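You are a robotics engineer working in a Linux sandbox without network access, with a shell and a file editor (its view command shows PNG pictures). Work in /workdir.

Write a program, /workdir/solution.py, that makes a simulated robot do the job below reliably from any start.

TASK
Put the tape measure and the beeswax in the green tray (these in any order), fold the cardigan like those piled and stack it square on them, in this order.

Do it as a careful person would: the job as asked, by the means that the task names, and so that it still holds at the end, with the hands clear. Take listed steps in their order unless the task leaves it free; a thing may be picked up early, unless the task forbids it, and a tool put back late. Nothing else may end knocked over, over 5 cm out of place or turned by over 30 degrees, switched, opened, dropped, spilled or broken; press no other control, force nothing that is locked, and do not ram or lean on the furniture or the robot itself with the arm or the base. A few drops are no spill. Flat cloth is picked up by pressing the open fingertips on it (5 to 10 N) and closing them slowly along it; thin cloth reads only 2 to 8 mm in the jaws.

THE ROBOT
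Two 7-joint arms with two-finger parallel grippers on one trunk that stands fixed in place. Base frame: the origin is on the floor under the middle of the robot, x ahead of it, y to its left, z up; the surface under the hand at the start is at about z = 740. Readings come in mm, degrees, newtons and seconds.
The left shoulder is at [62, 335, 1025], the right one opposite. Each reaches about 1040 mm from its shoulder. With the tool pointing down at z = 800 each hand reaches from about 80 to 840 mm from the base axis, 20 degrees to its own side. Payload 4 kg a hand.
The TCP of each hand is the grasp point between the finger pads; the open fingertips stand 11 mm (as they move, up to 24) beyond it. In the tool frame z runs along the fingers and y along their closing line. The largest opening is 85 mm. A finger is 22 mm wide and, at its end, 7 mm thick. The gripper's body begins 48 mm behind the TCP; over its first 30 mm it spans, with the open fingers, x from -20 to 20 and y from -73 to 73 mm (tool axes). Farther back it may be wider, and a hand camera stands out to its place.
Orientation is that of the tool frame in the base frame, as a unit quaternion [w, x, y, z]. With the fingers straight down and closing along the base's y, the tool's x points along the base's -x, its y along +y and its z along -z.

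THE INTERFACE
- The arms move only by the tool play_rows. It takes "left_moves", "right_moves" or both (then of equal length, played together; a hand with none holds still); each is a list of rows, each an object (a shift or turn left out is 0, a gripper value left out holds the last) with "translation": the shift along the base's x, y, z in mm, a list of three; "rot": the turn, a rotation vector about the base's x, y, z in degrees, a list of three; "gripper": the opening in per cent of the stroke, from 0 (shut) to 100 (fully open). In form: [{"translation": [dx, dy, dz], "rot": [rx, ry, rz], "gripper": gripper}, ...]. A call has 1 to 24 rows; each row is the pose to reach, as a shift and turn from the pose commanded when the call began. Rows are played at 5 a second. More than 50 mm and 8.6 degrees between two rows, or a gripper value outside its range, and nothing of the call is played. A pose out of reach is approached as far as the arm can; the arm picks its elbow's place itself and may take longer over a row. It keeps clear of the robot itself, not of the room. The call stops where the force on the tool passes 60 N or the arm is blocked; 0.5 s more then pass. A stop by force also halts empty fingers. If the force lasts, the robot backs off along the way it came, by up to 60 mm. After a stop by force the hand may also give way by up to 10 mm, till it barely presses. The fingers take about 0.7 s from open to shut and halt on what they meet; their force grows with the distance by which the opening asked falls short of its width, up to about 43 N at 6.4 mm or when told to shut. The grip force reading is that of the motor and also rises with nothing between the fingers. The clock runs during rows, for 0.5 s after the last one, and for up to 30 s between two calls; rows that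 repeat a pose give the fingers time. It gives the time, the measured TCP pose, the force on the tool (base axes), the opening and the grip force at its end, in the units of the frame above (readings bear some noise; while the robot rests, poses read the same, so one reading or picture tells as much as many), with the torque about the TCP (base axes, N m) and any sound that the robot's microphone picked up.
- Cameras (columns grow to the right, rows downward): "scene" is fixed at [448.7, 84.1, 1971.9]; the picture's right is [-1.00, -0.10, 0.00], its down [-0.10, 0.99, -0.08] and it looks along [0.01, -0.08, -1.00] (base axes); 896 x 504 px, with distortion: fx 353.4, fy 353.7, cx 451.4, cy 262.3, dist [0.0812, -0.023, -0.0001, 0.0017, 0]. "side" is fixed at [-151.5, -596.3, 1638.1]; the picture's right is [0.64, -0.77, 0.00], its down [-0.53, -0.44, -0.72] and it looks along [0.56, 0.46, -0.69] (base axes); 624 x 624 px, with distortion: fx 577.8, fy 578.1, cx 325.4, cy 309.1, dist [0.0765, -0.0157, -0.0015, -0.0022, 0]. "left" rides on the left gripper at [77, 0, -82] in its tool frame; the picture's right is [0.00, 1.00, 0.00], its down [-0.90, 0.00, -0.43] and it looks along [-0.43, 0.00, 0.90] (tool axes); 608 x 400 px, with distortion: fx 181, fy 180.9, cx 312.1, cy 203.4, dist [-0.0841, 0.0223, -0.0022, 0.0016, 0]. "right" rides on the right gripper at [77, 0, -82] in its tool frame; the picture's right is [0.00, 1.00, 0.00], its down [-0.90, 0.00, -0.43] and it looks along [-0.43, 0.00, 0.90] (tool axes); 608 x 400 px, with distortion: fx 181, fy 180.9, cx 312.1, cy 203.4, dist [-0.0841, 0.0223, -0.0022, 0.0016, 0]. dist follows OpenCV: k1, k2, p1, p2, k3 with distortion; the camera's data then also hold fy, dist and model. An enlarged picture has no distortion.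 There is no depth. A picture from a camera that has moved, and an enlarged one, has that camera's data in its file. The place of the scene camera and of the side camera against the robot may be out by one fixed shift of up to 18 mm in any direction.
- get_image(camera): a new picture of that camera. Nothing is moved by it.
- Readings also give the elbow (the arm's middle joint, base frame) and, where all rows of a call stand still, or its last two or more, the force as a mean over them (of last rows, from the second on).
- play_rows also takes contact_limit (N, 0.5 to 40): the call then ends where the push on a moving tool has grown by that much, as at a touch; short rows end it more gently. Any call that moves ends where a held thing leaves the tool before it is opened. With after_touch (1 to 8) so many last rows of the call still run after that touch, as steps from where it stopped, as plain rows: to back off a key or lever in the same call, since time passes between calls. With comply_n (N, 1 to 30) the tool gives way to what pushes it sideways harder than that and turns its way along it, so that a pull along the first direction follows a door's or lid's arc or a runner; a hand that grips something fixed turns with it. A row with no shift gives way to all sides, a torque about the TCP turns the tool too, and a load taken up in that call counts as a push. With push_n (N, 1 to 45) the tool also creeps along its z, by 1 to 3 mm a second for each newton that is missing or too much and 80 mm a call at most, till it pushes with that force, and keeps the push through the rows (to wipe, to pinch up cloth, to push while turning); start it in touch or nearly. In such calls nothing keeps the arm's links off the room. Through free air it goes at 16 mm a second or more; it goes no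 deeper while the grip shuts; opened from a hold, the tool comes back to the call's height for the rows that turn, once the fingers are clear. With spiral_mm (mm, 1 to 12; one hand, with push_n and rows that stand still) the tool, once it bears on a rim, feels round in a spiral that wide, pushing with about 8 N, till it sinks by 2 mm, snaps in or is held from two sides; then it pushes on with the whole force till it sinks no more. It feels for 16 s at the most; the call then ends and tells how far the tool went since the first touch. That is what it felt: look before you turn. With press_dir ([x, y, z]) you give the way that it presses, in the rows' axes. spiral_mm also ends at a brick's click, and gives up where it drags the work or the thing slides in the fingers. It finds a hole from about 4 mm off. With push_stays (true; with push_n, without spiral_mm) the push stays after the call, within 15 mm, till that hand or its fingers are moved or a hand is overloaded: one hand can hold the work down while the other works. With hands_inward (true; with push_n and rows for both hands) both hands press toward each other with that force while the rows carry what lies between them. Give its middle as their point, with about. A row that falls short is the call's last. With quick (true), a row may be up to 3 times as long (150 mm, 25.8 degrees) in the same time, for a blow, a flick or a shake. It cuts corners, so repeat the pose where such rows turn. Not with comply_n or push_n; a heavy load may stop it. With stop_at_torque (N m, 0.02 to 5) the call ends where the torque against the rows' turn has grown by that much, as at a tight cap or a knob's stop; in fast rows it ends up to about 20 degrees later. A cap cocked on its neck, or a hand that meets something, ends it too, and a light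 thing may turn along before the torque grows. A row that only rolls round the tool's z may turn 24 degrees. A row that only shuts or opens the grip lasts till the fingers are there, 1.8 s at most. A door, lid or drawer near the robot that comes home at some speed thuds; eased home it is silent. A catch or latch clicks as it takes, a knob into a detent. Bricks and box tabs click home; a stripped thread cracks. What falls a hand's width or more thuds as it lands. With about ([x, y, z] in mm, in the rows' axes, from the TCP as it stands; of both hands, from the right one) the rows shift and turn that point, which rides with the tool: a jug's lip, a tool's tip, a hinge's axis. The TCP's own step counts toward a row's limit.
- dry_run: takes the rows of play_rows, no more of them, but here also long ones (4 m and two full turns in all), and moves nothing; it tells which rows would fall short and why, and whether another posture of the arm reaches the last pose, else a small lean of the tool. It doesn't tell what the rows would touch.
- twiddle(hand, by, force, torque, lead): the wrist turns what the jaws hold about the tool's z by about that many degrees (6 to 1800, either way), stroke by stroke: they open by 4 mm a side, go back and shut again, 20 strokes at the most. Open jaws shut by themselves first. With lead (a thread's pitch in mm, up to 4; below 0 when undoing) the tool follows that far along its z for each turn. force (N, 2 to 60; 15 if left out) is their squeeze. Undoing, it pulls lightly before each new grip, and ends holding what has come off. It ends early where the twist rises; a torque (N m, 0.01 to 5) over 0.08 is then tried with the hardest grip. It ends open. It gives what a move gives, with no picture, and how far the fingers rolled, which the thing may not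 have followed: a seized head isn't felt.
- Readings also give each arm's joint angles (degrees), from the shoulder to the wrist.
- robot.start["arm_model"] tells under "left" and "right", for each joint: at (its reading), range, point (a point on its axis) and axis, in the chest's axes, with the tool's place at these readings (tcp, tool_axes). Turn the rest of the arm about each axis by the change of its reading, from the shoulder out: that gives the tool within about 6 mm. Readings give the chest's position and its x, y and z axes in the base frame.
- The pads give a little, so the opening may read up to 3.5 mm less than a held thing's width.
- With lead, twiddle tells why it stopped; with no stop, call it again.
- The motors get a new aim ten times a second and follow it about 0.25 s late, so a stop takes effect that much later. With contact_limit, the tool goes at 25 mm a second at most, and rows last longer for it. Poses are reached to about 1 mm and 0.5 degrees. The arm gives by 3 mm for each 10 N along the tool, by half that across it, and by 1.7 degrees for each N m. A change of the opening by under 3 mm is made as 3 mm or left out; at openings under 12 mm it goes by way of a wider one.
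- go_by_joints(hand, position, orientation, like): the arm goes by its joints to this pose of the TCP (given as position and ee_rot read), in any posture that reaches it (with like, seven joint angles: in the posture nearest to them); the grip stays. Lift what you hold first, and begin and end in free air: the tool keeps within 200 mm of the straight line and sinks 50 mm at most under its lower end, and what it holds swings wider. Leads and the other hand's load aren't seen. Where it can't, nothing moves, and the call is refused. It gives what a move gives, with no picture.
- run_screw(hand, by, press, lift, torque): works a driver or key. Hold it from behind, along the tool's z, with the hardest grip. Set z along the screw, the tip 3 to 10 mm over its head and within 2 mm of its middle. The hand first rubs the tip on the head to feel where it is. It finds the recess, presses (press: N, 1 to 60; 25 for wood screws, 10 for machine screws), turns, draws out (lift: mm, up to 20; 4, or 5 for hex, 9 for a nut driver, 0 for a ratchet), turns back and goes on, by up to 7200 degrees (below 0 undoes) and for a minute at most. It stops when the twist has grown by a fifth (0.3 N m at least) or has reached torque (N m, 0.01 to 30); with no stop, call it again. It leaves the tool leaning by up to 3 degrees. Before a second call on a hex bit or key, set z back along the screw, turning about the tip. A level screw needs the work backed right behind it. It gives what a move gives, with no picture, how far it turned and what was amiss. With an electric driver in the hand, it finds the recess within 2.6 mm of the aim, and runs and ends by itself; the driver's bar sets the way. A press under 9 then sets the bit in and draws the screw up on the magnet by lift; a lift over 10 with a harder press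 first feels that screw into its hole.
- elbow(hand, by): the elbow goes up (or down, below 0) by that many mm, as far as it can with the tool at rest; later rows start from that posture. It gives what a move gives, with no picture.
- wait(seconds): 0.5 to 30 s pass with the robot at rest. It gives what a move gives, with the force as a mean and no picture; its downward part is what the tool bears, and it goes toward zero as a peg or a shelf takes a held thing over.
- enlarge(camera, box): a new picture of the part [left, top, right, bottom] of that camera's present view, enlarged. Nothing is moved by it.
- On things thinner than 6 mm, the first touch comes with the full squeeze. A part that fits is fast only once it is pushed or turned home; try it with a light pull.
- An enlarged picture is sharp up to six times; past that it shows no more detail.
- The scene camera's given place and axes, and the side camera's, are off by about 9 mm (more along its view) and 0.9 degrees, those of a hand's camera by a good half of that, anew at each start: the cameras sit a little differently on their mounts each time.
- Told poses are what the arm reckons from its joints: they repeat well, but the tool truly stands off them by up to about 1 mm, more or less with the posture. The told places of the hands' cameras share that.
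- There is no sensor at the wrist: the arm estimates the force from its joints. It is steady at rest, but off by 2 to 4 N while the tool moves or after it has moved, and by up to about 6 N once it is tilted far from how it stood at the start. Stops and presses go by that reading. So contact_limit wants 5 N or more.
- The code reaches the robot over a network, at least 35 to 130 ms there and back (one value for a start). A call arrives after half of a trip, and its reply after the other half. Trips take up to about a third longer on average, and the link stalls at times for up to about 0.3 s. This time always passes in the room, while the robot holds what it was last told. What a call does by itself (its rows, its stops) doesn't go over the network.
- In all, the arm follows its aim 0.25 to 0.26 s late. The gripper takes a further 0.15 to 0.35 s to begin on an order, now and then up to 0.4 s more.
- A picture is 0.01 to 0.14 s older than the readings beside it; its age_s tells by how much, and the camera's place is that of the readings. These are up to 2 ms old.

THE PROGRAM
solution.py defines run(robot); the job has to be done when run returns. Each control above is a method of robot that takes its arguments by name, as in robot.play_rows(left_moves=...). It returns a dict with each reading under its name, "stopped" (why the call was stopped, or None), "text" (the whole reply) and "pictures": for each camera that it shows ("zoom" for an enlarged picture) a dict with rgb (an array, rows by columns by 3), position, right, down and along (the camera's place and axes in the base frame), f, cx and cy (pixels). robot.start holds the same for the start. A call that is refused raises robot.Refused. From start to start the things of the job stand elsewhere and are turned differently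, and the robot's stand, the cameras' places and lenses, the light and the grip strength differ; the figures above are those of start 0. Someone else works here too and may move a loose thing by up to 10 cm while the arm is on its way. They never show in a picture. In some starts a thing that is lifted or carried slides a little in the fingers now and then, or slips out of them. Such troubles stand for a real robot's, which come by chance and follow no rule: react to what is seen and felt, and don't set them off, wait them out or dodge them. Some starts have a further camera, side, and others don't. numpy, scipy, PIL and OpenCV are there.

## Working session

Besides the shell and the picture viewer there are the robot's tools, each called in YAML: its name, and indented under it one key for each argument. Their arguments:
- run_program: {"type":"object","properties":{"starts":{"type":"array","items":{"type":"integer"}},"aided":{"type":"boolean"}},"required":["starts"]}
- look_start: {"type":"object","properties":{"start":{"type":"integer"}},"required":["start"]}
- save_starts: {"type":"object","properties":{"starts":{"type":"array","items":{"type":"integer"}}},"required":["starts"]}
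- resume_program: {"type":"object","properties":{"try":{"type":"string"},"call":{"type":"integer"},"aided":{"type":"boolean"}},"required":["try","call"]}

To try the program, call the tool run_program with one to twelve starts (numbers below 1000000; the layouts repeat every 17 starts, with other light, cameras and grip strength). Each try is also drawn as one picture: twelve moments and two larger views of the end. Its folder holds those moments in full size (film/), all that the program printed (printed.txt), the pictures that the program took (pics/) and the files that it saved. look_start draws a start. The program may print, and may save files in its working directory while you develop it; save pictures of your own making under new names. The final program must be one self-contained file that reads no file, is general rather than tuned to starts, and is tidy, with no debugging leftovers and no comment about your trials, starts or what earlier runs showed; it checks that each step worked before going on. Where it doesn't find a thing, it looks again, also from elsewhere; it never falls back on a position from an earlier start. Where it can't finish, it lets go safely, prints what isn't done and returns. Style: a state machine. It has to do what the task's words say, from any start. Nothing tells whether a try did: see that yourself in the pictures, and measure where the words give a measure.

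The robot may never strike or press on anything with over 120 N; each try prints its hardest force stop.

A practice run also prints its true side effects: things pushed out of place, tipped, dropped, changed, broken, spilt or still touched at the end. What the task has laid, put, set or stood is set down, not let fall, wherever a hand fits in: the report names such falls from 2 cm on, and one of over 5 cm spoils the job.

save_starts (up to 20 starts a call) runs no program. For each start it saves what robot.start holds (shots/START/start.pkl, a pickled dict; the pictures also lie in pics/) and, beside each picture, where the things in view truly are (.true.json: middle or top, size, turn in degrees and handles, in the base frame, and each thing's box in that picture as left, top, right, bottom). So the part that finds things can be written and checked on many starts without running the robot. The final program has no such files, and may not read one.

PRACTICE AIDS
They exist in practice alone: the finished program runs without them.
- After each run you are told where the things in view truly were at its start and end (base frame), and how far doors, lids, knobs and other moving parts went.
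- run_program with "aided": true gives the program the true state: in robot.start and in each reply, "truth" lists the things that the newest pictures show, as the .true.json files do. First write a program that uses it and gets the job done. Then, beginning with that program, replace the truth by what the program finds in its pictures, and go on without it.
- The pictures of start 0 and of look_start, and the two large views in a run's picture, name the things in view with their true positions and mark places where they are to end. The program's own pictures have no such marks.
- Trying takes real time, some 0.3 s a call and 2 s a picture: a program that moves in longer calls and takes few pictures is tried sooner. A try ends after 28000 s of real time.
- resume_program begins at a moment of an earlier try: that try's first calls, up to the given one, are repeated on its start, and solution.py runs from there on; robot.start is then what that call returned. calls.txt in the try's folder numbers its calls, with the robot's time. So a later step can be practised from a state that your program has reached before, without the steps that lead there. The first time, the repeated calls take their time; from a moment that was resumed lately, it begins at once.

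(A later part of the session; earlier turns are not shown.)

```bash
cd /workdir; cat src/b_eyes.py
```

```text
# ---------------------------------------------------------------- seeing

class Camera:
    """A hand camera's picture, with the camera's pose corrected by how it sits on its mount."""

    def __init__(self, picture, opening, mount=(0.0,) * 6):
        self.picture, self.opening = picture, opening
        told = np.array([picture["right"], picture["down"], picture["along"]], float).T
        self.axes = told @ Rot.from_rotvec(np.radians(mount[3:])).as_matrix()
        self.place = np.array(picture["position"], float) + told @ np.array(mount[:3])

    def slopes(self, points):
        """The rays to points, as their right and down parts for each unit along the view."""
        rays = (np.asarray(points, float) - self.place) @ self.axes
        depth = np.maximum(rays[..., 2], 1e-3)
        return rays[..., 0] / depth, rays[..., 1] / depth

    def pixels(self, x, y):
        picture = self.picture
        k1, k2, p1, p2, k3 = picture.get("dist", (0,) * 5)
        r2 = x * x + y * y
        scale = 1 + r2 * (k1 + r2 * (k2 + r2 * k3))
        column = x * scale + 2 * p1 * x * y + p2 * (r2 + 2 * x * x)
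        row = y * scale + 2 * p2 * x * y + p1 * (r2 + 2 * y * y)
        return (picture["cx"] + picture["f"] * column,
                picture["cy"] + picture.get("fy", picture["f"]) * row)

    def on_fingers(self, x, y):
        """Which rays meet the camera's own gripper."""
        toward = np.maximum(0.43 + 0.9 * y, 1e-3)
        short = 108 - 0.13 * self.opening - 64 * (0.9 - 0.43 * y) / toward
        aside = np.abs(64 * x / toward)
        return (short > 0) & (aside < self.opening / 2 + 14 + 0.9 * short)


class View:
    """A picture redrawn as a plan of the level z, with its colours told from the table's."""

    def __init__(self, camera, z, centre, radius, edge=0.0, cell=1.5):
        self.camera, self.z, self.edge, self.cell = camera, z, edge, cell
        steps = np.arange(-radius, radius + cell, cell)
        self.grid = np.stack(np.meshgrid(centre[0] + steps, centre[1] + steps, indexing="ij"), -1)
        x, y = camera.slopes(np.dstack([self.grid, np.full(self.grid.shape[:2], z)]))
        x, y = np.clip(x, -4, 4), np.clip(y, -4, 4)
        columns, rows = (part.astype(np.float32) for part in camera.pixels(x, y))
        photo = np.ascontiguousarray(camera.picture["rgb"], np.float32)
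        self.seen = ((columns > 1) & (columns < photo.shape[1] - 2) & (rows > 1)
                     & (rows < photo.shape[0] - 2) & ~camera.on_fingers(x, y))
        self.rgb = cv2.remap(cv2.GaussianBlur(photo, (0, 0), 0.7), columns, rows, cv2.INTER_LINEAR)
        red, green, blue = np.log(self.rgb + 4).transpose(2, 0, 1)
        red, yellow = red - green, green - blue
        wood = (self.seen & (np.abs(red - 0.13) < 0.19) & (np.abs(yellow - 0.27) < 0.15)
                & (green > 4.4))
        if wood.sum() < 100:
            raise Trouble("the table is not in view")
        self.red, self.yellow, self.light = (part - np.median(part[wood])
                                             for part in (red, yellow, green))

    def colour(self, name):
        red, yellow, light = self.red, self.yellow, self.light
        glare, dark = self.rgb[..., 0] > 243, np.maximum(-light, 0)
        if name == "grey":
            mask = (yellow + 0.2 * red < -0.145) & (red > -0.36) & ~glare
            mask &= self.grid[..., 0] > self.edge
        elif name in ("orange", "yellow"):
            waxen = (yellow > 0.31) & (red < 0.3 * yellow)
            mask = (red + yellow > 0.2 + 0.6 * dark) & (yellow > 0.1) & (waxen == (name == "yellow"))
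        elif name == "green":
            mask = (red < -0.36) & (yellow > -0.12)
        else:
            mask = (np.abs(red + 0.02) < 0.17) & (np.abs(yellow) < 0.13) & (light > -0.8)
            mask |= glare & (np.abs(red) < 0.24) & (yellow < 0.2)
        return mask & self.seen

    def disc(self, diameter):
        size = int(diameter / self.cell) | 1
        return cv2.getStructuringElement(cv2.MORPH_ELLIPSE, (size, size))

    def blobs(self, name, least_width=4.5):
        """The patches of a colour, as masks, the largest first."""
        mask = cv2.morphologyEx(self.colour(name).astype(np.uint8), cv2.MORPH_OPEN,
                                self.disc(least_width))
        _, labels, stats, _ = cv2.connectedComponentsWithStats(mask, connectivity=4)
        order = 1 + np.argsort(-stats[1:, cv2.CC_STAT_AREA])
        return [labels == label for label in order[:12]]

    def area(self, mask):
        return mask.sum() * self.cell ** 2

    def whole(self, mask):
        """Whether a patch lies wholly in view."""
        rim = ndimage.binary_dilation(mask, iterations=2)
        return rim[1:-1, 1:-1].sum() == rim.sum() and bool(self.seen[rim].all())

    def sample(self, values, points):
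        index = (np.asarray(points, float)[..., :2] - self.grid[0, 0]) / self.cell
        return ndimage.map_coordinates(values.astype(np.float32), np.moveaxis(index, -1, 0), order=1)

    def cloth(self, near, least_width=4.5):
        """The points of the piece of grey cloth that covers most of the area round a place."""
        close = np.linalg.norm(self.grid - near[:2], axis=-1) < 70
        piece = max(self.blobs("grey"), key=lambda mask: (mask & close).sum(), default=None)
        if piece is None or self.area(piece & close) < 1500:
            raise Trouble("there is no cloth where it should be")
        piece = cv2.morphologyEx(ndimage.binary_fill_holes(piece).astype(np.uint8), cv2.MORPH_OPEN,
                                 self.disc(least_width), borderValue=0)
        labels, count = ndimage.label(piece)
        if count == 0:
            raise Trouble("the cloth is too narrow")
        best = 1 + np.argmax(ndimage.sum(close, labels, range(1, count + 1)))
        return self.grid[labels == best]

    def table_edge(self, place):
        """The x at which the table ends toward the robot, in line with a place."""
        band = np.abs(self.grid[0, :, 1] - place[1]) < 100
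        bare = ndimage.binary_opening(self.colour("wood")[:, band].mean(1) > 0.7, np.ones(5))
        if not bare.any() or self.grid[bare.argmax(), 0, 0] > place[0]:
            raise Trouble("the table's edge is not in view")
        return self.grid[bare.argmax(), 0, 0]

    def buttons(self):
        """The middles of the small bright spots that lie on grey cloth."""
        spot, ground = (cv2.GaussianBlur(self.light, (0, 0), size / self.cell) for size in (3, 11))
        rise = spot - ground
        peaks = (rise > 0.13) & (rise == cv2.dilate(rise, self.disc(30))) & self.seen
        grey, ring = self.colour("grey"), np.array([level(a)[:2] for a in range(0, 360, 20)])
        found = []
        for i, j in np.argwhere(peaks):
            place, reach = self.grid[i, j], int(12 / self.cell)
            around = self.sample(self.light, place + 14 * ring)
            if (spot[i, j] - around.max() < 0.13 or min(i, j) < reach
                    or self.sample(grey, place + 20 * ring).mean() < 0.85):
                continue
            window = np.s_[i - reach:i + reach + 1, j - reach:j + reach + 1]
            weight = np.maximum(self.light[window] - (spot[i, j] + np.median(around)) / 2, 0)
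            found.append(np.tensordot(weight, self.grid[window], 2) / weight.sum())
        return np.array(found).reshape(-1, 2)

    def row(self, least, most):
        """The longest row of buttons in view, if it has a fitting number of them."""
        row = button_row(self.buttons())
        return row if least <= len(row) <= most else None

    def tray(self):
        """The tray's frame, with u along its short side, if it is wholly in view."""
        for mask in self.blobs("green", 3)[:1]:
            frame, length, width = rectangle(self.grid[mask])
            if self.whole(mask) and 90 < min(length, width) and max(length, width) < 200:
                return Frame(frame.origin, wrap(frame.heading + (90 if length > width else 0), 180))
        return None

    def thing(self, thing):
        """The place of a thing that is told by its colour and size, if it is wholly in view."""
        for mask in self.blobs(thing.colour, 10):
            if thing.least_area < self.area(mask) < thing.most_area and self.whole(mask):
                return at(self.grid[mask].mean(0), 0)
        return None


def button_row(buttons):
    """The longest row of buttons: evenly spaced and in a line."""
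    best = buttons[:0]
    for first in buttons:
        for second in buttons:
            if not 50 < np.linalg.norm(second - first) < 90:
                continue
            row = [first, second]
            while True:
                misses = np.linalg.norm(buttons - (2 * row[-1] - row[-2]), axis=1)
                if misses.min() > 14:
                    break
                row.append(buttons[misses.argmin()])
            if len(row) > len(best):
                best = np.array(row)
    return best


def meeting_point(rays):
    """The point nearest to all rays, each given by two of its points."""
    across = [np.eye(3) - np.outer(unit(end - start), unit(end - start)) for start, end in rays]
    return np.linalg.solve(sum(across), sum(a @ start for a, (start, _) in zip(across, rays)))


def rectangle(points, heading=0.0):
    """The smallest rectangle round points: its frame, nearest to heading, its length and width."""
    turn = cv2.minAreaRect(points.astype(np.float32))[2]
    frame = Frame((0, 0), heading + wrap(turn - heading, 90))
    u, v = frame.local(points)
    middle = frame.point((u.min() + u.max()) / 2, (v.min() + v.max()) / 2)
    return Frame(middle, frame.heading), np.ptp(u), np.ptp(v)


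class Eyes:
    """Takes pictures with the hand cameras and knows how these sit on their mounts."""

    def __init__(self, arms):
        self.arms = arms
        self.mounts = {hand: np.zeros(6) for hand in HANDS}
        self.edge = 0.0  # the x of the table's near edge, once it is known

    def shoot(self, hand, place, z, radius=300):
        picture = self.arms.robot.get_image(camera=hand)["pictures"][hand]
        camera = Camera(picture, self.arms.width(hand), self.mounts[hand])
        return View(camera, z, place, radius, self.edge)

    def look(self, hand, place, z, yaw=90, height=260, radius=300):
        """Looks down on a place with one hand, while the other keeps out of its way."""
        yaw, other = SIDE[hand] * yaw, OTHER[hand]
        ways = {hand: [Way(at(place, TABLE + height) + 57 * level(yaw), upright(yaw))]}
        clear = SIDE[other] * max(SIDE[other] * place[1] + 400, 150)
        if SIDE[other] * (clear - self.arms.tip(other)[1]) > 50:
            ways[other] = [Way(np.array([450, clear, TABLE + 220]), upright(SIDE[other] * 100))]
        self.arms.move(ways)
        return self.shoot(hand, place, z, radius)

    def calibrate(self, views, marks):
        """Finds the mounts for which all (hand, view) pairs agree on the buttons near marks."""
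        sights = []
        for hand, view in views:
            buttons = view.buttons()
            gaps = np.linalg.norm(buttons[:, None] - marks[None], axis=-1)
            rows, columns = np.nonzero(gaps < 28)
            if len(rows):
                spots = np.column_stack([buttons[rows], np.full(len(rows), view.z)])
                sights.append((hand, view.camera.picture, columns, view.camera.slopes(spots)))
        counts = Counter(hand for hand, _, columns, _ in sights if len(columns) >= 2)
        if min(counts[hand] for hand in HANDS) < 3:
            raise Trouble("too few pictures show the buttons")

        def misfit(values):
            mounts, places = dict(zip(HANDS, values[:12].reshape(2, 6))), values[12:].reshape(-1, 3)
            parts = [values[:12] / np.tile([4, 4, 5, 0.45, 0.45, 0.45], 2),
                     (places[:, 2] - TABLE - 5) / 2, (places[:, :2] - marks).ravel() / 50]
            for hand, picture, columns, seen in sights:
                slopes = Camera(picture, 0, mounts[hand]).slopes(places[columns])
                parts.append(np.subtract(slopes, seen).ravel() / 0.002)
            return np.concatenate(parts)

        start = np.concatenate([np.zeros(12), *(at(mark, TABLE + 5) for mark in marks)])
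        fit = least_squares(misfit, start, loss="soft_l1", f_scale=2, max_nfev=40)
        self.mounts = dict(zip(HANDS, fit.x[:12].reshape(2, 6)))
```

```bash
cd /workdir; cat src/c_cloth.py
```

```text
# ---------------------------------------------------------------- handling cloth

def fold_over(arms, hand, place, target, yaws, height, opening, leave, further=lambda: 0):
    """One hand pinches the cloth at place and lays it over to target, along an arc.

    Before it lets go, it draws the cloth on by as much as further() then asks for. The open
    fingers then slide out of the fold sideways, by leave away from their camera.
    """
    place, target = at(place, TABLE + 8), at(target, TABLE + 16)
    back, closing = unit(at(place - target, 0)), level(yaws[0] + 90)
    first = level_reach(hand, place, upright(yaws[0]))
    last = leaning(back, 15) * level_reach(hand, target, upright(yaws[1]))
    across = first.apply(X)
    place += np.clip(60 * across[2], -9, 9) * at(across, 0)  # a leant fingertip bears on its corner
    outward = np.sign(closing @ back) * closing
    for deeper in (0, 8, 16):
        if deeper:
            arms.unpinch({hand: outward}, opening)
        spot = place - deeper * back
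        arms.move({hand: [Way(spot + 66 * Z, first, opening), Way(spot, first)]})
        arms.pinch({hand: -outward}, opening)
        if arms.width(hand) >= SAFE:
            break
    else:
        raise Trouble("the pinch caught no cloth")
    target += deeper * back
    start, turn = arms.tip(hand), (last * first.inv()).as_rotvec()
    count = int(6 + np.linalg.norm(target - start) / 45)
    arms.move({hand: [Way(start + (target - start) * (1 - np.cos(np.pi * k)) / 2
                          + height * np.sin(np.pi * k) * Z, Rot.from_rotvec(k * turn) * first)
                      for k in np.arange(1, count + 1) / count]})
    more = further() if arms.gripping(hand) else 0
    if more > 5:
        arms.move({hand: [Way(target - k * more * back + up * Z, last)
                          for k, up in ((0.1, 16), (0.9, 16), (1, 0))]})
    arms.grip({hand: 25})
    arms.move({hand: [arms.shifted(hand, k * leave * level(yaws[1]) + up * Z - 10 * back)
                      for k, up in ((0.1, 20), (1, 70))]})


class Hold:
    """Both hands on one edge of the cloth, their cameras inward and their wrists leant apart.

    The edge faces along a frame's u (facing 1) or against it (facing -1) and falls back to both
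    sides by slope. A station is the point between the hands, their heading, how far the edge has
    been turned over, and how much of that turn the fingers have made with it.
    """

    def __init__(self, arms, facing, slope, lean=20):
        self.arms, self.facing, self.slope, self.lean = arms, facing, facing * slope, lean
        self.station = self.opening = None
        self.half_span = self.lead = None  # how far left and how far out the left hand holds

    def rot(self, hand, heading, turn, pitch):
        side = SIDE[hand]
        rest = about(level(side * self.slope), -side * self.lean) * upright(side * (90 + self.slope))
        return (about(Z, heading) * about(Y, -self.facing * turn)
                * about(level(side * self.slope + 90), self.facing * (turn - pitch)) * rest)

    def outward(self, hand, heading):
        return self.facing * level(heading + SIDE[hand] * self.slope)

    def take(self, frame, edges, opening, inside, pitch=0, floor=TABLE):
        """Pinches at each hand's (u, v) of the edge, with the inner finger that far inside."""
        outward = {hand: self.outward(hand, frame.heading) for hand in HANDS}
        for deeper in (0, 5, 10):
            if deeper:
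                self.arms.unpinch(outward, opening)
            ways = {}
            for hand, out in outward.items():
                place = frame.point(*edges[hand], floor + 12) + (opening / 2 - inside - deeper) * out
                rot = level_reach(hand, place, self.rot(hand, frame.heading, 0, pitch))
                ways[hand] = [Way(place + 90 * Z + 30 * SIDE[hand] * frame.v, rot, opening),
                              Way(place + 20 * Z, rot), Way(place, rot)]
            self.arms.move(ways)
            self.arms.pinch({hand: -out for hand, out in outward.items()}, opening)
            outward = {hand: out for hand, out in outward.items() if self.arms.width(hand) < FIRM}
            if not outward:
                break
        if min(self.arms.width(hand) for hand in HANDS) < SAFE:
            raise Trouble("the pinch caught no cloth")
        left, right = (self.arms.tip(hand) for hand in HANDS)
        self.half_span, self.lead = np.array([frame.v, self.facing * frame.u]) @ (left - right) / 2
        self.station, self.opening = np.array([*(left + right) / 2, frame.heading, 0, pitch]), opening
        return Frame(self.station[:3], frame.heading)

    def go(self, frame, stations, step=30):
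        """Goes through stations given in a frame as (u, height over the table, turn, pitch)."""
        ways = {hand: [] for hand in HANDS}
        for u, height, turn, pitch in stations:
            station = np.array([*frame.point(u, 0, TABLE + height), frame.heading, turn, pitch])
            parts = int(abs(station[3] - self.station[3]) // 15) + 1
            for x, y, z, *angles in np.linspace(self.station, station, parts + 1)[1:]:
                turned = about(Z, angles[0]) * about(Y, -self.facing * angles[1])
                left = turned.apply([self.facing * self.lead, self.half_span, 0])
                for hand in HANDS:
                    ways[hand].append(Way([x, y, z] + SIDE[hand] * left, self.rot(hand, *angles)))
            self.station = station
        self.arms.move(ways, step)
        if min(self.arms.width(hand) for hand in HANDS) < HELD:
            raise Trouble("the cloth slipped out of the fingers")

    def release(self):
        """Lets go of the edge as it lies, turned over or not, and lifts the hands off it."""
        frame = Frame(self.station[:3], self.station[3])
        back = -30 * self.facing * frame.u
        if self.station[4] > 90:
            self.arms.grip({hand: 21 for hand in HANDS})
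            clear = back + 12 * Z
        else:
            self.arms.unpinch({hand: self.outward(hand, frame.heading) for hand in HANDS},
                              self.opening)
            clear = 40 * Z
        self.arms.move({hand: [self.arms.shifted(hand, shift + SIDE[hand] * aside * frame.v)
                               for shift, aside in ((clear, 8), (back + 90 * Z, 35))]
                        for hand in HANDS})
```

```bash
cd /workdir; cat src/d_job.py
```

```text
# ---------------------------------------------------------------- the job

Thing = namedtuple("Thing", "name colour width least_area most_area")
THINGS = (Thing("tape measure", "orange", 52, 1500, 4200), Thing("beeswax", "yellow", 42, 750, 2800))
CLOTH = TABLE + 4  # the level of cloth that lies flat
COLLAR_X = 412.0  # where the collar has to lie for the hands to reach every fold
SHOULDER_V = 140.0  # how far from the cardigan's middle its shoulders are held
HALF_WIDTH = 82.0  # of the cardigan with its sides folded in
TOP_BUTTON = 26.0  # how far ahead of the folded cardigan's middle its top button lies
BUTTON_GAP = 68.0
TRAY = (49.0, 74.0)  # half its width and half its length, inside
TRIES = 5


class Job:
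    """A state machine: each state is a method that does one step and returns the next state."""

    def __init__(self, robot):
        self.robot, self.arms = robot, Arms(robot)
        self.eyes = Eyes(self.arms)
        self.loose, self.tries = list(THINGS), Counter()
        self.folded = self.on_pile = self.stacked = False
        self.middle = np.array([550.0, 0.0, 0.0])  # of the cardigan as it was found
        self.pile = self.tray = None
        self.free_end = 1  # of the tray
        self.frame = None  # of the cardigan while it is folded
        self.packet = None  # the folded cardigan's length and where the hands take it
        self.goal = None  # the frame of the pile's top
        self.sides = list(HANDS)  # that are still to be folded in

    def work(self, state):
        failures = Counter()
        while state and failures[state] < TRIES:
            try:
                state = state()
            except (Trouble, self.robot.Refused) as trouble:
                print(f"{state.__name__}: {trouble}")
                failures[state] += 1
                self.let_go()
        for thing in self.loose:
            print(f"Not done: the {thing.name} is not in the tray.")
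        if not self.folded:
            print("Not done: the cardigan is not folded.")
        if not self.stacked:
            print("Not done: the cardigan is not stacked square on the pile.")

    def let_go(self):
        """Lowers what the hands hold until it rests, opens them and lifts them clear."""
        arms = self.arms

        def to_height(hands, height, keep):
            return {hand: [arms.shifted(hand, keep(TABLE + height - arms.tip(hand)[2], 0) * Z)]
                    for hand in hands}

        try:
            busy = [hand for hand in HANDS if arms.gripping(hand)]
            if busy:
                arms.move(to_height(busy, 100, min))
                arms.move(to_height(busy, 5, min), contact_limit=8)
            arms.grip({hand: min(arms.width(hand) + 22, STROKE) for hand in HANDS})
            arms.move(to_height(HANDS, 180, max))
            arms.stand_by()
        except (Trouble, self.robot.Refused) as trouble:
            print(f"let_go: {trouble}")

    def count_try(self, step, most):
        self.tries[step] += 1
        if self.tries[step] > most:
            raise Trouble(f"{step} keeps going wrong")

    # ---- finding things

    def hand_for(self, place):
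        return "left" if place[1] > self.middle[1] else "right"

    def search(self, name, find, z, side, last_seen=None):
        """Looks where a thing was last seen, then all over the table, beginning on one side."""
        places = [] if last_seen is None else [last_seen]
        places += [self.middle + [ahead, side * aside, 0] for aside in (320, 0, -320)
                   for ahead in (30, -130, 170)]
        for place in places:
            found = find(self.eyes.look(self.hand_for(place), place, z, height=240, radius=340))
            if found is not None:
                return found
        raise Trouble(f"the {name} is nowhere to be seen")

    def survey(self):
        """Finds the cardigan and the pile, and by the buttons how the cameras sit on the hands."""
        self.arms.stand_by()
        row = self.search("cardigan", lambda view: view.row(4, 9), CLOTH, -1, self.middle)
        self.middle = at(row.mean(0), 0)
        posts = ((30, 230), (90, 110), (165, 230), (90, 260))
        views = [(hand, self.eyes.look(hand, self.middle, CLOTH, yaw, height))
                 for hand in ("right", "left") for yaw, height in posts]
        self.eyes.calibrate(views, row)
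        self.eyes.edge = self.eyes.shoot("left", self.middle, TABLE, 330).table_edge(self.middle)
        self.pile = at(self.search("pile", self.pile_buttons, TABLE + 50, 1).mean(0), TABLE + 50)
        return self.put_away

    def pile_buttons(self, view):
        spots = view.buttons()
        row = button_row(spots[np.abs(spots[:, 1] - self.middle[1]) > 170])
        return row if len(row) == 2 else None

    def measure_pile(self):
        """The frame of the pile; two views of its buttons give the level of its top."""
        place = self.search("pile", self.pile_buttons, self.pile[2], 1, self.pile).mean(0)
        rays = []
        for shift in (-100, 15):
            view = self.eyes.look(self.hand_for(place), at(place, 0) + shift * X, self.pile[2],
                                  height=210, radius=260)
            row = self.pile_buttons(view)
            if row is None:
                raise Trouble("the pile's buttons are not in view")
            rays.append((view.camera.place, at(row.mean(0), view.z)))
        self.pile = meeting_point(rays)
        view = View(view.camera, self.pile[2] - 10, self.pile, 220, self.eyes.edge)
        frame, length, width = rectangle(view.cloth(self.pile, 40))
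        if not (140 < length < 230 and 140 < width < 230):
            raise Trouble("the pile's outline is not clear")
        return frame

    # ---- the tape measure and the beeswax

    def put_away(self):
        """Looks whether the next loose thing is in the tray, and puts it there if it is not."""
        thing, side = self.loose[0], -np.sign(self.pile[1] - self.middle[1])
        self.tray = self.search("tray", View.tray, TABLE + 24, side, self.tray and self.tray.origin)
        hand = self.hand_for(self.tray.origin)
        view = self.eyes.look(hand, self.tray.origin, TABLE + 12, height=240, radius=340)
        if self.draw_off_tray(hand, view):
            return self.put_away
        place = view.thing(thing)
        if place is None:
            place = self.search(thing.name, lambda view: view.thing(thing), TABLE + 12, side)
        u, v = self.tray.local(place)
        if max(abs(u) - TRAY[0], abs(v) - TRAY[1]) + thing.width / 2 > 10:
            self.count_try(f"putting the {thing.name} away", 8)
            self.set_down(hand, thing, self.pick_up(hand, thing, place))
            return self.put_away
        self.loose.pop(0)
        self.free_end = -1 if v > 0 else 1
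        if self.loose:
            return self.put_away
        return None if self.stacked else self.turn_over

    def draw_off_tray(self, hand, view):
        """Draws a sleeve that lies over the tray back to the cardigan; tells whether one did."""
        u, v = self.tray.local(view.grid)
        outside = np.maximum(np.abs(u) - TRAY[0], np.abs(v) - TRAY[1])
        for cloth in view.blobs("grey", 15):
            near = cloth & (np.abs(outside - 60) < 10)
            if view.area(cloth & (outside < 0)) > 200 and view.area(near) > 400:
                self.count_try("drawing the sleeve off the tray", 3)
                place = at(view.grid[near].mean(0), 0)
                fold_over(self.arms, hand, place, place + 140 * unit(self.middle - place),
                          (SIDE[hand] * 135,) * 2, 60, 40, 0)
                return True
        return False

    def pick_up(self, hand, thing, place):
        """Grips a thing where the fingers have room, and tells the yaw of the grip."""
        arms, opening = self.arms, thing.width + 26
        for _ in range(3):
            view = self.eyes.look(hand, place, TABLE + 12, height=100, radius=200)
            guess, place = place, view.thing(thing)
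            if place is None:
                raise Trouble(f"the {thing.name} has gone from its place")
            if np.linalg.norm(place - guess) < 30:
                break
        free = view.colour("wood") | (view.grid[..., 0] < self.eyes.edge + 5)

        def hindrance(yaw):
            spots = [place + way * (opening / 2 + out) * level(yaw + 90) + aside * level(yaw)
                     for way in (-1, 1) for out in (-2, 6, 14) for aside in (-12, 0, 12)]
            return 1 - view.sample(free, spots).mean() + abs(abs(yaw) - 90) / 400

        yaw = min(SIDE[hand] * np.arange(15, 181, 15), key=hindrance)
        grasp = at(place, TABLE + 6)
        rot = level_reach(hand, grasp, upright(yaw))
        arms.move({hand: [Way(grasp - 40 * rot.apply(Z), rot, opening)]})
        if arms.move({hand: [Way(grasp, rot)]}, contact_limit=12):
            raise Trouble(f"the fingers met something on their way round the {thing.name}")
        arms.grip({hand: 0})
        arms.move({hand: [arms.shifted(hand, 36 * Z)]})
        if abs(arms.width(hand) - thing.width) > 10:
            raise Trouble(f"the {thing.name} is not in the fingers")
        return yaw

    def set_down(self, hand, thing, yaw):
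        """Carries the held thing just over the rim and sets it in the free end of the tray."""
        arms, held = self.arms, self.arms.width(hand)
        rot = about(Z, SIDE[hand] * 90 + self.tray.heading - yaw) * arms.rot(hand)
        spot = self.tray.point(0, self.free_end * 36, arms.tip(hand)[2])
        before = Frame(spot, self.tray.heading).point(-105, SIDE[hand] * 75, spot[2])
        arms.move({hand: [Way(before, rot)]}, step=35)
        view = self.eyes.shoot(hand, spot, TABLE + 12, 200)
        ring = [spot + (thing.width / 2 + 4) * level(angle) for angle in range(0, 360, 15)]
        if view.sample(view.seen & ~view.colour("green"), ring).mean() > 0.2:
            raise Trouble("the place in the tray is not free")
        arms.move({hand: [Way(spot, rot), Way(spot - 12 * Z, rot)]}, step=30)
        if arms.width(hand) < held - 10:
            raise Trouble(f"the {thing.name} slipped out of the fingers")
        arms.move({hand: [Way(spot - 36 * Z, rot)]}, contact_limit=6)
        arms.grip({hand: held + 10})
        arms.move({hand: [arms.shifted(hand, 70 * Z)]})

    # ---- the cardigan

    def open_cardigan(self, middle):
        """The points of the open cardigan, from one view of each side."""
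        return np.vstack([self.eyes.look(hand, middle + SIDE[hand] * 50 * Y, CLOTH).cloth(middle, 12)
                          for hand in ("right", "left")])

    def lay_anew(self, frame, points, facing, goal):
        """Lifts the cardigan by its shoulders and lays it out with its collar at goal.

        With its collar along the frame's u (facing 1) it is turned over on the way.
        """
        u, v = frame.local(points)
        length = np.ptp(extent(u, v, 0, 60))
        hold = Hold(self.arms, facing, 24)
        edges = {hand: (facing * extent(facing * u, v, SIDE[hand] * SHOULDER_V, 1.5)[1],
                        SIDE[hand] * SHOULDER_V) for hand in HANDS}
        grip = hold.take(frame, edges, 34, 23)
        turns, pitches = {1: ((120, 170, 180), (20, 40, 35)), -1: ((60, 10, 0), (0, 0, 0))}[facing]
        hold.go(grip, [(-15 * facing, 44, 0, 0), (-60 * facing, 210, 80, pitches[0])], 35)
        hem, top = length + 13, length - 35
        hold.go(goal, [(hem, top, 90, pitches[1])] * 7, 35)
        hold.go(goal, [(hem - 45, top - 45, 90, pitches[1]), (hem - 200, top - 195, turns[0], pitches[1]),
                       (73, 35, turns[1], pitches[2]), (45, 14, turns[2], pitches[2])], 28)
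        hold.release()
        self.arms.stand_by()

    def turn_over(self):
        """Lays the cardigan on its face with its collar near, after a quarter turn if need be."""
        row = self.search("cardigan", lambda view: view.row(4, 9), CLOTH, -1, self.middle)
        frame = Frame(row.mean(0), heading_of(row[-1] - row[0]))
        points = self.open_cardigan(frame.origin)
        u, v = frame.local(points)
        ends = [np.mean([extent(u, v, side * aside, 8) for side in (-1, 1)], 0) for aside in (48, 110)]
        collar = wrap(frame.heading + (0 if (ends[0] - ends[1]).sum() > 0 else 180))
        between = (self.pile[1] + self.tray.origin[1]) / 2
        if abs(collar) > 115:
            self.count_try("turning the cardigan round", 2)
            self.middle = np.array([self.eyes.edge + 195, between, 0])
            hem = np.sign(wrap(collar + 180)) * 90 if abs(collar) < 150 else np.sign(between) * 90
            self.lay_anew(Frame(frame.origin, wrap(collar + 180)), points, -1,
                          Frame(self.middle - 183 * level(hem), hem))
            return self.turn_over
        self.frame = Frame((max(COLLAR_X, self.eyes.edge + 26), between), 0)
        self.lay_anew(Frame(frame.origin, collar), points, 1, self.frame)
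        return self.check_lay

    def check_lay(self):
        """Looks whether the cardigan lies flat on its face, and lays it out again if not."""
        points = self.open_cardigan(self.frame.point(180, 0))
        u, v = self.frame.local(points)
        tips = np.array([points[band][u[band].argmin()] for band in (abs(v - 50) < 35, abs(v + 50) < 35)])
        ahead, aside = np.abs(tips[0] - tips[1])
        if np.ptp(extent(u, v, 0, 60)) < 330:
            self.count_try("laying the cardigan out", 2)
            self.lay_anew(self.frame, points, -1, self.frame)
            return self.check_lay
        if ahead < 16 and 75 < aside < 115:
            self.frame = Frame(tips.mean(0), 0)
        return self.fold_sides

    def outline(self, hand, aside):
        """The points of the cardigan on its face, in its frame."""
        middle = self.frame.point(180, 0)
        return self.frame.local(
            self.eyes.look(hand, middle + SIDE[hand] * aside * Y, CLOTH).cloth(middle, 12))

    def fold_sides(self):
        """Makes the next fold that a side needs: the sleeve, the shoulder, then the lower part."""
        hand = self.sides[0]
        side = SIDE[hand]
        u, v = self.outline(hand, 50)
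        v = side * v

        def fold(part, place, target, yaws, *how):
            self.count_try(f"folding the {hand} {part}", 5)
            ends = [self.frame.point(along, side * aside) for along, aside in (place, target)]
            fold_over(self.arms, hand, *ends, side * np.array(yaws), *how)
            return self.fold_sides

        def too_wide():
            view = self.eyes.shoot(hand, self.frame.point(160, 0), TABLE + 14, 240)
            along, aside = self.frame.local(view.grid[view.colour("wood")])
            aside = side * aside[(np.abs(along - 160) < 25) & (side * aside > 50)]
            return min(2 * (np.sort(aside)[30] - HALF_WIDTH), 35) if len(aside) > 100 else 0

        if extent(v, u, 300, 65)[1] > 168:
            sleeve = (v > 150) & (u > 235)
            cuff = sleeve & (u > u[v > 160].max() - 25)
            place = (u[cuff].max() - 11, max(v[cuff].mean(), v[cuff].max() - 24))
            return fold("sleeve", place, (68, 40), (90, 148), 100, 34, -30)
        if extent(v, u, 110, 50)[1] > HALF_WIDTH + 35:
            stray = u < 0.43 * np.maximum(v - 48, 0) - 24
            if stray.sum() > 20 and not self.tries[f"folding the {hand} cuff"]:
                along = max(u[stray].min() + 11, self.eyes.edge - self.frame.origin[0] + 8)
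                return fold("cuff", (along, v[stray].mean()), (75, 40), (180, 180), 50, 34, -30)
            edge = extent(v, u, 112, 8)[1]
            return fold("shoulder", (112, edge - 17), (106, 2 * HALF_WIDTH + 25 - edge), (180, 180),
                        0.32 * edge, 42, 50, too_wide)
        lower, earlier = u > 200, self.tries[f"folding the {hand} side"]
        if v[lower].max() > HALF_WIDTH + 12 + 3 * earlier:
            along = min(u[lower & (v > v[lower].max() - 3)].mean(), 328)
            edge = extent(v, u, along, 6)[1]
            return fold("side", (along, edge - 4 - 3 * earlier),
                        (along + 10, 140 - 0.75 * edge - 8 * earlier), (180, 180), 45, 36, 50)
        self.sides.pop(0)
        return self.fold_sides if self.sides else self.fold_in_half

    def fold_in_half(self):
        """Draws the folded strip nearer by its shoulders and lays them on its hem."""
        u, v = self.outline("right", 0)
        right, left = extent(v, u, 35, 15)
        asides = {hand: (left + right) / 2 + SIDE[hand] * max((left - right) / 2 - 15, 60)
                  for hand in HANDS}
        edges = {hand: (extent(u, v, aside + SIDE[hand] * 6, 3)[0], aside)
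                 for hand, aside in asides.items()}
        length = extent(u, v, 0, 40)[1]
        hem = self.frame.point(length, np.mean(extent(v, u, length - 35, 20)))
        hold = Hold(self.arms, -1, 10, 22)
        grip = hold.take(self.frame, edges, 42, 35, -5)
        grip = Frame(grip.origin, heading_of(hem - grip.origin))
        span, drag = grip.local(hem)[0], hem[0] - 610
        hold.go(grip, [(-20, 20, 0, 0)])
        hold.half_span += 5
        start = Frame(grip.point(-drag, 0), grip.heading)
        hold.go(start, [(along * span, max(height * span, 22), 180 * along, pitch)
                        for along, height, pitch in ((0, 0, 0), (0.1, 0.15, 0), (0.25, 0.28, 0),
                                                     (0.42, 0.46, 5), (0.6, 0.46, 10))])
        views = [self.eyes.shoot(hand, start.point(span, 0), CLOTH, 150) for hand in HANDS]
        u, v = start.local(np.vstack([view.cloth(start.point(span - 10, 0)) for view in views]))
        hem = extent(u, v, 0, 30)[1]
        drift = np.clip(np.mean(extent(v, u, hem - 35, 20)), -25, 25)
        left, right = (extent(u, v, drift + SIDE[hand] * 48, 6)[1] for hand in HANDS)
        end = (left + right) / 2 - 33
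        hold.lead += np.clip((left - right) / 2, -6, 6)
        start = Frame(start.origin, start.heading + heading_of((end, drift)))
        hold.go(start, [(end - 0.2 * span, 0.26 * span, 144, 25),
                        (end - 0.07 * span, 0.15 * span, 167, 35), (end, 18, 180, 35)], 25)
        hold.release()
        self.frame = Frame(start.point(hem - 88, 0), start.heading)
        self.folded = True
        return self.stack

    def stack(self):
        """Takes the folded cardigan from the table and lays it on the pile."""
        if self.on_pile:
            return self.check_stack
        self.goal = self.measure_pile()
        view = self.eyes.look("left", self.frame.origin, TABLE + 10, height=200, radius=200)
        points = view.cloth(self.frame.origin, 12)
        if not len(view.buttons()):
            raise Trouble("the cardigan's buttons are not on top")
        hem = self.frame.point(88, 0)
        self.frame, length, _ = rectangle(points)
        u, v = self.frame.local(points)
        middle = np.clip(self.frame.local(hem)[1], -12, 12)
        self.packet = length, {hand: (extent(u, v, middle + SIDE[hand] * 65, 8)[1],
                                      middle + SIDE[hand] * 64) for hand in HANDS}
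        hold, grip = self.lift_packet(TABLE)
        ahead = [grip.point(20, aside) for aside in range(-70, 71, 10)]
        views = [self.eyes.shoot(hand, grip.origin, CLOTH, 240) for hand in HANDS]
        if max(view.sample(view.colour("grey"), ahead).sum() for view in views) > 2:
            hold.go(grip, [(-5, 35, 0, 0), (6, 12, 0, 0)])
            hold.release()
            self.tries["taking the hem"] += 1
            raise Trouble("the hem is not in both hands")
        self.lay_packet(hold, grip, self.goal)
        return self.check_stack

    def lift_packet(self, floor):
        """Takes all layers at the collar end, the outer fingers low, and lifts them a little."""
        hold, rise = Hold(self.arms, 1, 4, 22), floor - TABLE
        more = 5 * min(self.tries["taking the hem"], 2)
        grip = hold.take(self.frame, self.packet[1], 61 + more, 53 + more, -10 - more, floor)
        hold.half_span += 3
        hold.go(grip, [(-10, rise + 40, 0, 0), (-42, rise + 72, 0, 0)])
        return hold, grip

    def lay_packet(self, hold, grip, goal):
        """Carries the packet hanging, sets its fold down on the pile and draws the rest out flat.

        The pinched edge is let go a little over the pile, where it has room to uncurl.
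        """
        hold.go(grip, [(-90, hold.station[2] - TABLE + up, 0, 0) for up in (73, 148)])
        ahead, aside = self.frame.local(grip.origin)
        near, rise = -self.packet[0] / 2, self.pile[2] - TABLE
        hang, path = rise + ahead - near, Frame(goal.point(0, aside), goal.heading)
        hold.go(path, [(near + 5, hang + 30, 0, 0)] * 2, 35)
        hold.go(path, [(near + 13, hang, 0, 0), (near + 66, hang - 55, 0, 0),
                       (ahead - 17, rise + 48, 0, 0), (ahead + 1, rise + 35, 0, 0)], 20)
        self.frame, self.on_pile = goal, True
        hold.release()

    def check_stack(self):
        """Looks whether the packet lies square on the pile, and lays it again if it overhangs."""
        view = self.eyes.look("left", self.goal.origin, self.pile[2] + 18, height=240, radius=240)
        along, aside = self.goal.local(view.buttons())
        on_top = (np.abs(along) < 85) & (np.abs(aside) < 50)
        if not on_top.any():
            raise Trouble("the cardigan's buttons are not on top")
        top, aside = along[on_top].max(), aside[on_top]
        if len(aside) == 1 and top < 0:
            top += BUTTON_GAP
        u, v = self.goal.local(view.cloth(self.goal.origin, 12))
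        right, left = extent(v, u, -25, 85)
        miss = np.array([top - TOP_BUTTON, left + right])
        if np.abs(miss).max() > 34:
            self.count_try("stacking", 2)
            goal = Frame(self.frame.point(*-miss), self.goal.heading)
            self.lay_packet(*self.lift_packet(self.pile[2]), goal)
            return self.check_stack
        if max(left, -right, -u.min()) > 117 or np.abs(aside).max() > 25:
            raise Trouble("the cardigan does not lie neatly on the pile")
        self.stacked, self.loose = True, list(THINGS)
        return self.put_away


def run(robot):
    job = Job(robot)
    job.work(job.survey)
```

```bash
cd /workdir; ls runs | tail -15; ls runs/043_start28; cat tmp/cuffs.py; cat tmp/sub.py; cat dev/hooks.py; cat tmp/vw.py
```

```text
040_start18
041_start8
042_start18
043_start10
043_start18
043_start19
043_start2
043_start20
043_start22
043_start23
043_start24
043_start26
043_start28
043_start33
043_start8
calls.txt
end_left.pkl
end_side.png
film
film.png
log.txt
pics
printed.txt
solution.py
states.txt
v01_survey.pkl
v02_survey.pkl
v03_survey.pkl
v04_survey.pkl
v05_survey.pkl
v06_survey.pkl
v07_survey.pkl
v08_survey.pkl
v09_survey.pkl
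v10_survey.pkl
v11_survey.pkl
v12_put_away.pkl
v13_put_away.pkl
v14_put_away.pkl
v15_put_away.pkl
v16_put_away.pkl
v17_put_away.pkl
v18_put_away.pkl
v19_put_away.pkl
v20_put_away.pkl
v21_put_away.pkl
v22_put_away.pkl
v23_put_away.pkl
v24_put_away.pkl
v25_put_away.pkl
v26_turn_over.pkl
v27_turn_over.pkl
v28_turn_over.pkl
v29_check_lay.pkl
v30_check_lay.pkl
v31_fold_sides.pkl
v32_fold_sides.pkl
v33_held.pkl
v34_fold_sides.pkl
v35_fold_sides.pkl
v36_fold_sides.pkl
v37_fold_sides.pkl
v38_held.pkl
v39_fold_sides.pkl
v40_fold_sides.pkl
v41_fold_in_half.pkl
v42_fold_in_half.pkl
v43_fold_in_half.pkl
v44_stack.pkl
v45_stack.pkl
v46_stack.pkl
v47_stack.pkl
v48_stack.pkl
v49_stack.pkl
v50_laid.pkl
v51_laid.pkl
v52_check_stack.pkl
v53_put_away.pkl
v54_put_away.pkl
v55_put_away.pkl
v56_put_away.pkl
v57_top.pkl
v58_far.pkl
v99_sharp.pkl
exec(open('/workdir/tmp/vw.py').read().split("if __name__")[0])
import re
rows=[]
for d in sorted(x for a in sys.argv[1:] for x in glob.glob(f'/workdir/runs/{a}*')):
    t=d.split('/')[-1]; L=open(d+'/log.txt').read().split('\n'); last=None; done=set()
    for i,l in enumerate(L):
        m=re.match(r'  view v(\d+)_fold_sides',l)
        if m: last=m[1]
        m=re.match(r'  FOLD (\w+) \[([^\]]*)\] \[([^\]]*)\] frame \[([^\]]*)\]',l)
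        if m and last and m[1] not in done and abs(float(m[3].split()[0])-68)<1:
            done.add(m[1]); side=SIDE[m[1]]; f=Frame(np.array(m[4].split(),float),0)
            view=getview(t+'/',last); u,v=f.local(view.cloth(f.point(180,0),12)); v=side*v
            e=[x for x in L[i:] if 'EDGES' in x][0].split(); after=[int(x) for x in (e[2:9] if side>0 else e[10:17])]
            prof=[int(v[abs(u-k)<5].max(initial=0)) for k in (130,180,230,280,330)]
            rows.append((min(after[4]-146,after[5]-141,after[6]-132),t,m[1][0],last,prof,int(v[u>235].max()),int(u[v>150].max()),after[3:]))
rows.sort()
for r in rows[:26]: print(*r)
print(len(rows),np.percentile([r[5] for r in rows[26:]],[0,5,25,50,75,100]),np.percentile([r[4][3] for r in rows[26:]],[0,5,25,50,75,100]),np.percentile([r[6] for r in rows[26:]],[0,5,25,50,75,100]))
ims=[]
for r in rows[:14]+rows[-4:]:
    v=getview(r[1]+'/',r[3],None,230,460/260); v.name=f'{r[1]} {r[2]} {r[0]}'; ims.append(draw(v,lines=False))
mont(ims,'/workdir/tmp/a.png',6,260)
def sub(f,a,b):
    s=open(f).read(); assert s.count(a)==1,(f,a,s.count(a)); open(f,'w').write(s.replace(a,b))
A='/workdir/src/a_base.py'; B='/workdir/src/b_eyes.py'; C='/workdir/src/c_cloth.py'; D='/workdir/src/d_job.py'


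# ================================================================ development hooks
import time as _time, pickle as _pickle, functools as _ft, builtins as _b, traceback as _tb, base64 as _b64
np.set_printoptions(precision=1, suppress=True, linewidth=200)
_log = open("log.txt", "w"); _t0 = _time.time(); _J = {"n": 0, "calls": 0, "views": []}
def note(*a):
    _log.write(" ".join(("%.1f" % x if isinstance(x, float) else str(x)) for x in a) + "\n"); _log.flush()
def print(*a):
    note("PRINT", *a); _b.print(*a)
def _draw(v):
    im = np.clip(v.rgb[:, :, ::-1] * (190 / np.percentile(v.rgb[v.seen], 85)), 0, 255).astype(np.uint8).copy(); im[~v.seen] //= 2
    return im
_shoot = Eyes.shoot
def _shoot2(self, hand, place, z, radius=300):
    v = _shoot(self, hand, place, z, radius)
    if _J.get("state") == "stack" and z == TABLE + 10:
        for t in self.arms.robot.get_image(camera=hand).get("truth", []):
            if t["name"] == "grey cardigan": note("  PRE", t["corners"], t["neck"], t["top_z"])
    _J["n"] += 1; name = "v%02d_%s" % (_J["n"], _J.get("state", ""))
    note("  view", name, hand, np.array(place, float), z)
    _pickle.dump(dict(pic={k: x for k, x in v.camera.picture.items()}, opening=v.camera.opening, mount=self.mounts[hand], z=z, place=np.array(place, float), radius=radius, edge=self.edge), open(name + ".pkl", "wb"))
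    return v
Eyes.shoot = _shoot2
_play = Arms._play
def _play2(self, rows, **o):
    try:
        return _play(self, rows, **o)
    finally:
        L = self.reading
        note("    play t=%.1f n=%d" % (L["t"], len(next(iter(rows.values())))), *o.items(), L["stopped"] or "", *["| %s %s miss %.0f F%s w%.1f gf%.0f" % (h[0], self.tip(h).round(), np.linalg.norm(self.tip(h) - rows[h][-1].tip), np.round(L[h + "_wrist_force"]), L[h + "_gripper_width"], L[h + "_grip_force"]) for h in rows])
        if not L["stopped"] and "push_n" not in o and any(np.linalg.norm(self.tip(h) - rows[h][-1].tip) > 12 for h in rows):
            note("      TEXT", [l for l in L["text"].split("\n") if "joint" in l or "elbow" in l or not l.startswith(("left_", "right_", "chest", "t:"))])
Arms._play = _play2
class _Count:
    def __init__(s, r): s._r = r
    def __getattr__(s, k):
        f = getattr(s._r, k)
        if k in ("start", "Refused"): return f
        def g(**kw):
            _J["calls"] += 1; return f(**kw)
        return g
def _flat(x):
    if isinstance(x, Frame): return ("F", x.origin.tolist(), float(x.heading))
    if isinstance(x, np.ndarray): return ("A", x.tolist())
    if isinstance(x, np.floating): return float(x)
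    if isinstance(x, tuple): return ("T", [_flat(y) for y in x])
    if isinstance(x, dict): return ("D", {k: _flat(y) for k, y in x.items()})
    return x
def _unflat(x):
    if isinstance(x, tuple) and x[0] == "F": return Frame(x[1], x[2])
    if isinstance(x, tuple) and x[0] == "A": return np.array(x[1])
    if isinstance(x, tuple) and x[0] == "T": return tuple(_unflat(y) for y in x[1])
    if isinstance(x, tuple) and x[0] == "D": return {k: _unflat(y) for k, y in x[1].items()}
    return x
def _wrap(name):
    f = getattr(Job, name)
    @_ft.wraps(f)
    def g(self):
        _J["state"] = name
        mem = {k: _flat(v) for k, v in self.__dict__.items() if k not in ("robot", "arms", "eyes", "loose", "tries")}
        mem["_mounts"] = {h: m.tolist() for h, m in self.eyes.mounts.items()}; mem["_edge"] = float(self.eyes.edge)
        open("states.txt", "a").write(repr((_J["calls"], name, mem)) + "\n")
        note("STATE", name, "call", _J["calls"], "t", self.arms.reading["t"], "real %.0f" % (_time.time() - _t0))
        if name in STOP_AT: return None
        r = f(self)
        if name == "survey": note("  mounts", self.eyes.mounts, "edge", self.eyes.edge, "middle", self.middle, "pile", self.pile)
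        if name == "put_away": note("  tray", self.tray.origin, self.tray.heading)
        return r
    setattr(Job, name, g)
for _n in STATES:
    if callable(getattr(Job, _n, None)): _wrap(_n)
def _zoom(robot, cam, P, half):
    c = robot.start["pictures"].get(cam) or robot.get_image(camera=cam)["pictures"][cam]
    d = np.array(P, float) - c["position"]; z = d @ c["along"]
    u, v = c["cx"] + c["f"] * (d @ c["right"]) / z, c["cy"] + c["f"] * (d @ c["down"]) / z
    k = c["f"] * half / z; H, W = c["rgb"].shape[:2]
    return robot.enlarge(camera=cam, box=[int(max(0, u - k)), int(max(0, v - k)), int(min(W, u + k)), int(min(H, v + k))])
def _finish(job, robot):
    if not job.folded: return
    P = at(job.frame.origin, 805)
    _J["state"] = "far"; job.eyes.look("left", job.frame.point(80, 0), 808, height=200, radius=200)
    job.arms.move({"left": [Way(at(P, 900) + [-230, 20, 0], leaning(X, 50) * upright(180))]})
    r = robot.get_image(camera="left")
    for t in r.get("truth", []):
        if "cardigan" in t["name"]: note("TRUTH", t)
    _pickle.dump(r["pictures"]["left"], open("end_left.pkl", "wb"))
    job.arms.stand_by()
    r = _zoom(robot, "side", P, 150); cv2.imwrite("end_side.png", r["pictures"]["zoom"]["rgb"][:, :, ::-1])

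def run(robot):
    job = Job(_Count(robot)); _J["job"] = job
    state = "survey"
    if RESUMES and robot.start["t"] > 1:
        _, _J["try"], (_J["calls"], state, mem) = min(RESUMES, key=lambda r: abs(r[0] - robot.start["t"]))
        note("RESUMED", _J["try"], robot.start["t"])
        job.eyes.mounts = {h: np.array(m) for h, m in mem.pop("_mounts").items()}; job.eyes.edge = mem.pop("_edge")
        if state != "put_away": job.loose = []
        for k, v in mem.items(): setattr(job, k, _unflat(v))
    try:
        job.work(getattr(job, state))
    except Exception:
        note(_tb.format_exc()); raise
    try: _finish(job, robot)
    except Exception: note(_tb.format_exc())
    note("END call", _J["calls"], "t", job.arms.reading["t"], "real %.0f" % (_time.time() - _t0))
"""vw.py out cols h TRY:n,n,n ... : draws saved views"""
import sys,glob,pickle; sys.path.insert(0,'/workdir/tmp')
from mont import mont
for f in sorted(glob.glob('/workdir/src/*.py')): exec(open(f).read())
np.set_printoptions(precision=1,suppress=True,linewidth=200)
def getview(t,n,z=None,radius=None,cell=1.5,place=None):
    f=glob.glob(f'/workdir/runs/{t}/v{int(n):02d}_*.pkl')[0]; d=pickle.load(open(f,'rb'))
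    v=View(Camera(d['pic'],d['opening'],d['mount']),z or d['z'],d['place'] if place is None else place,radius or d['radius'],d['edge'],cell); v.name=f.split('/')[-2]+' '+f.split('/')[-1][:-4]
    return v
def draw(v,marks=(),lines=True):
    im=np.clip(v.rgb[:,:,::-1]*(200/np.percentile(v.rgb[v.seen],85)),0,255).astype(np.uint8).copy(); im[~v.seen]//=2
    if lines:
      for n,c in (('grey',(255,0,0)),('orange',(0,0,255)),('yellow',(255,0,255)),('green',(255,255,0))):
        for b in v.blobs(n): cv2.drawContours(im,cv2.findContours(b.astype(np.uint8),cv2.RETR_LIST,cv2.CHAIN_APPROX_NONE)[0],-1,c,1)
      for p in list(v.buttons())+list(marks):
        i,j=(np.array(p)[:2]-v.grid[0,0])/v.cell; cv2.circle(im,(int(j+.5),int(i+.5)),6,(0,0,255),1)
    im=np.ascontiguousarray(im[::-1,::-1]); x1,y1=v.grid[-1,-1]; x0,y0=v.grid[0,0]
    for x in range(int(np.ceil(x0/50))*50,int(x1),50):
        r=int((x1-x)/v.cell)
        if x%100==0: cv2.putText(im,str(x),(2,r+4),0,0.35,(0,255,255),1,cv2.LINE_AA)
        for y in range(int(np.ceil(y0/50))*50,int(y1),50): cv2.circle(im,(int((y1-y)/v.cell),r),1,(0,0,255),-1)
    for y in range(int(np.ceil(y0/100))*100,int(y1),100): cv2.putText(im,str(y),(int((y1-y)/v.cell)-12,im.shape[0]-4),0,0.35,(0,255,255),1,cv2.LINE_AA)
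    cv2.putText(im,v.name,(30,12),0,0.4,(0,0,255),1,cv2.LINE_AA)
    return im
if __name__=='__main__':
    o=dict(a.split('=') for a in sys.argv[1:] if '=' in a); ims=[]
    for a in sys.argv[1:]:
        if '=' in a: continue
        t,ns=a.split(':')
        if not ns[0].isdigit() and ns[0]!='-': ns=[f.split('/')[-1][1:3] for f in sorted(glob.glob(f'/workdir/runs/{t}/v*_{ns}*.pkl'))]
        else: ns=ns.split(',')
        for n in ns:
            if int(n)<0: n=sorted(glob.glob(f'/workdir/runs/{t}/v*.pkl'))[int(n)].split('/')[-1][1:3]
            r=float(o['r']) if 'r' in o else None; h=int(o.get('h',400))
            v=getview(t+'/.',n,float(o['z']) if 'z' in o else None,r) if 0 else None
            d=pickle.load(open(glob.glob(f'/workdir/runs/{t}/v{int(n):02d}_*.pkl')[0],'rb')); rr=r or d['radius']
            v=View(Camera(d['pic'],d['opening'],d['mount']),float(o.get('z',d['z'])),d['place'],rr,d['edge'],2*rr/h); v.name=f'{t} {n}'
            ims.append(draw(v,lines=o.get('lines','1')=='1'))
    mont(ims,'/workdir/tmp/a.png',int(o.get('c',4)),int(o.get('h',400)))
```

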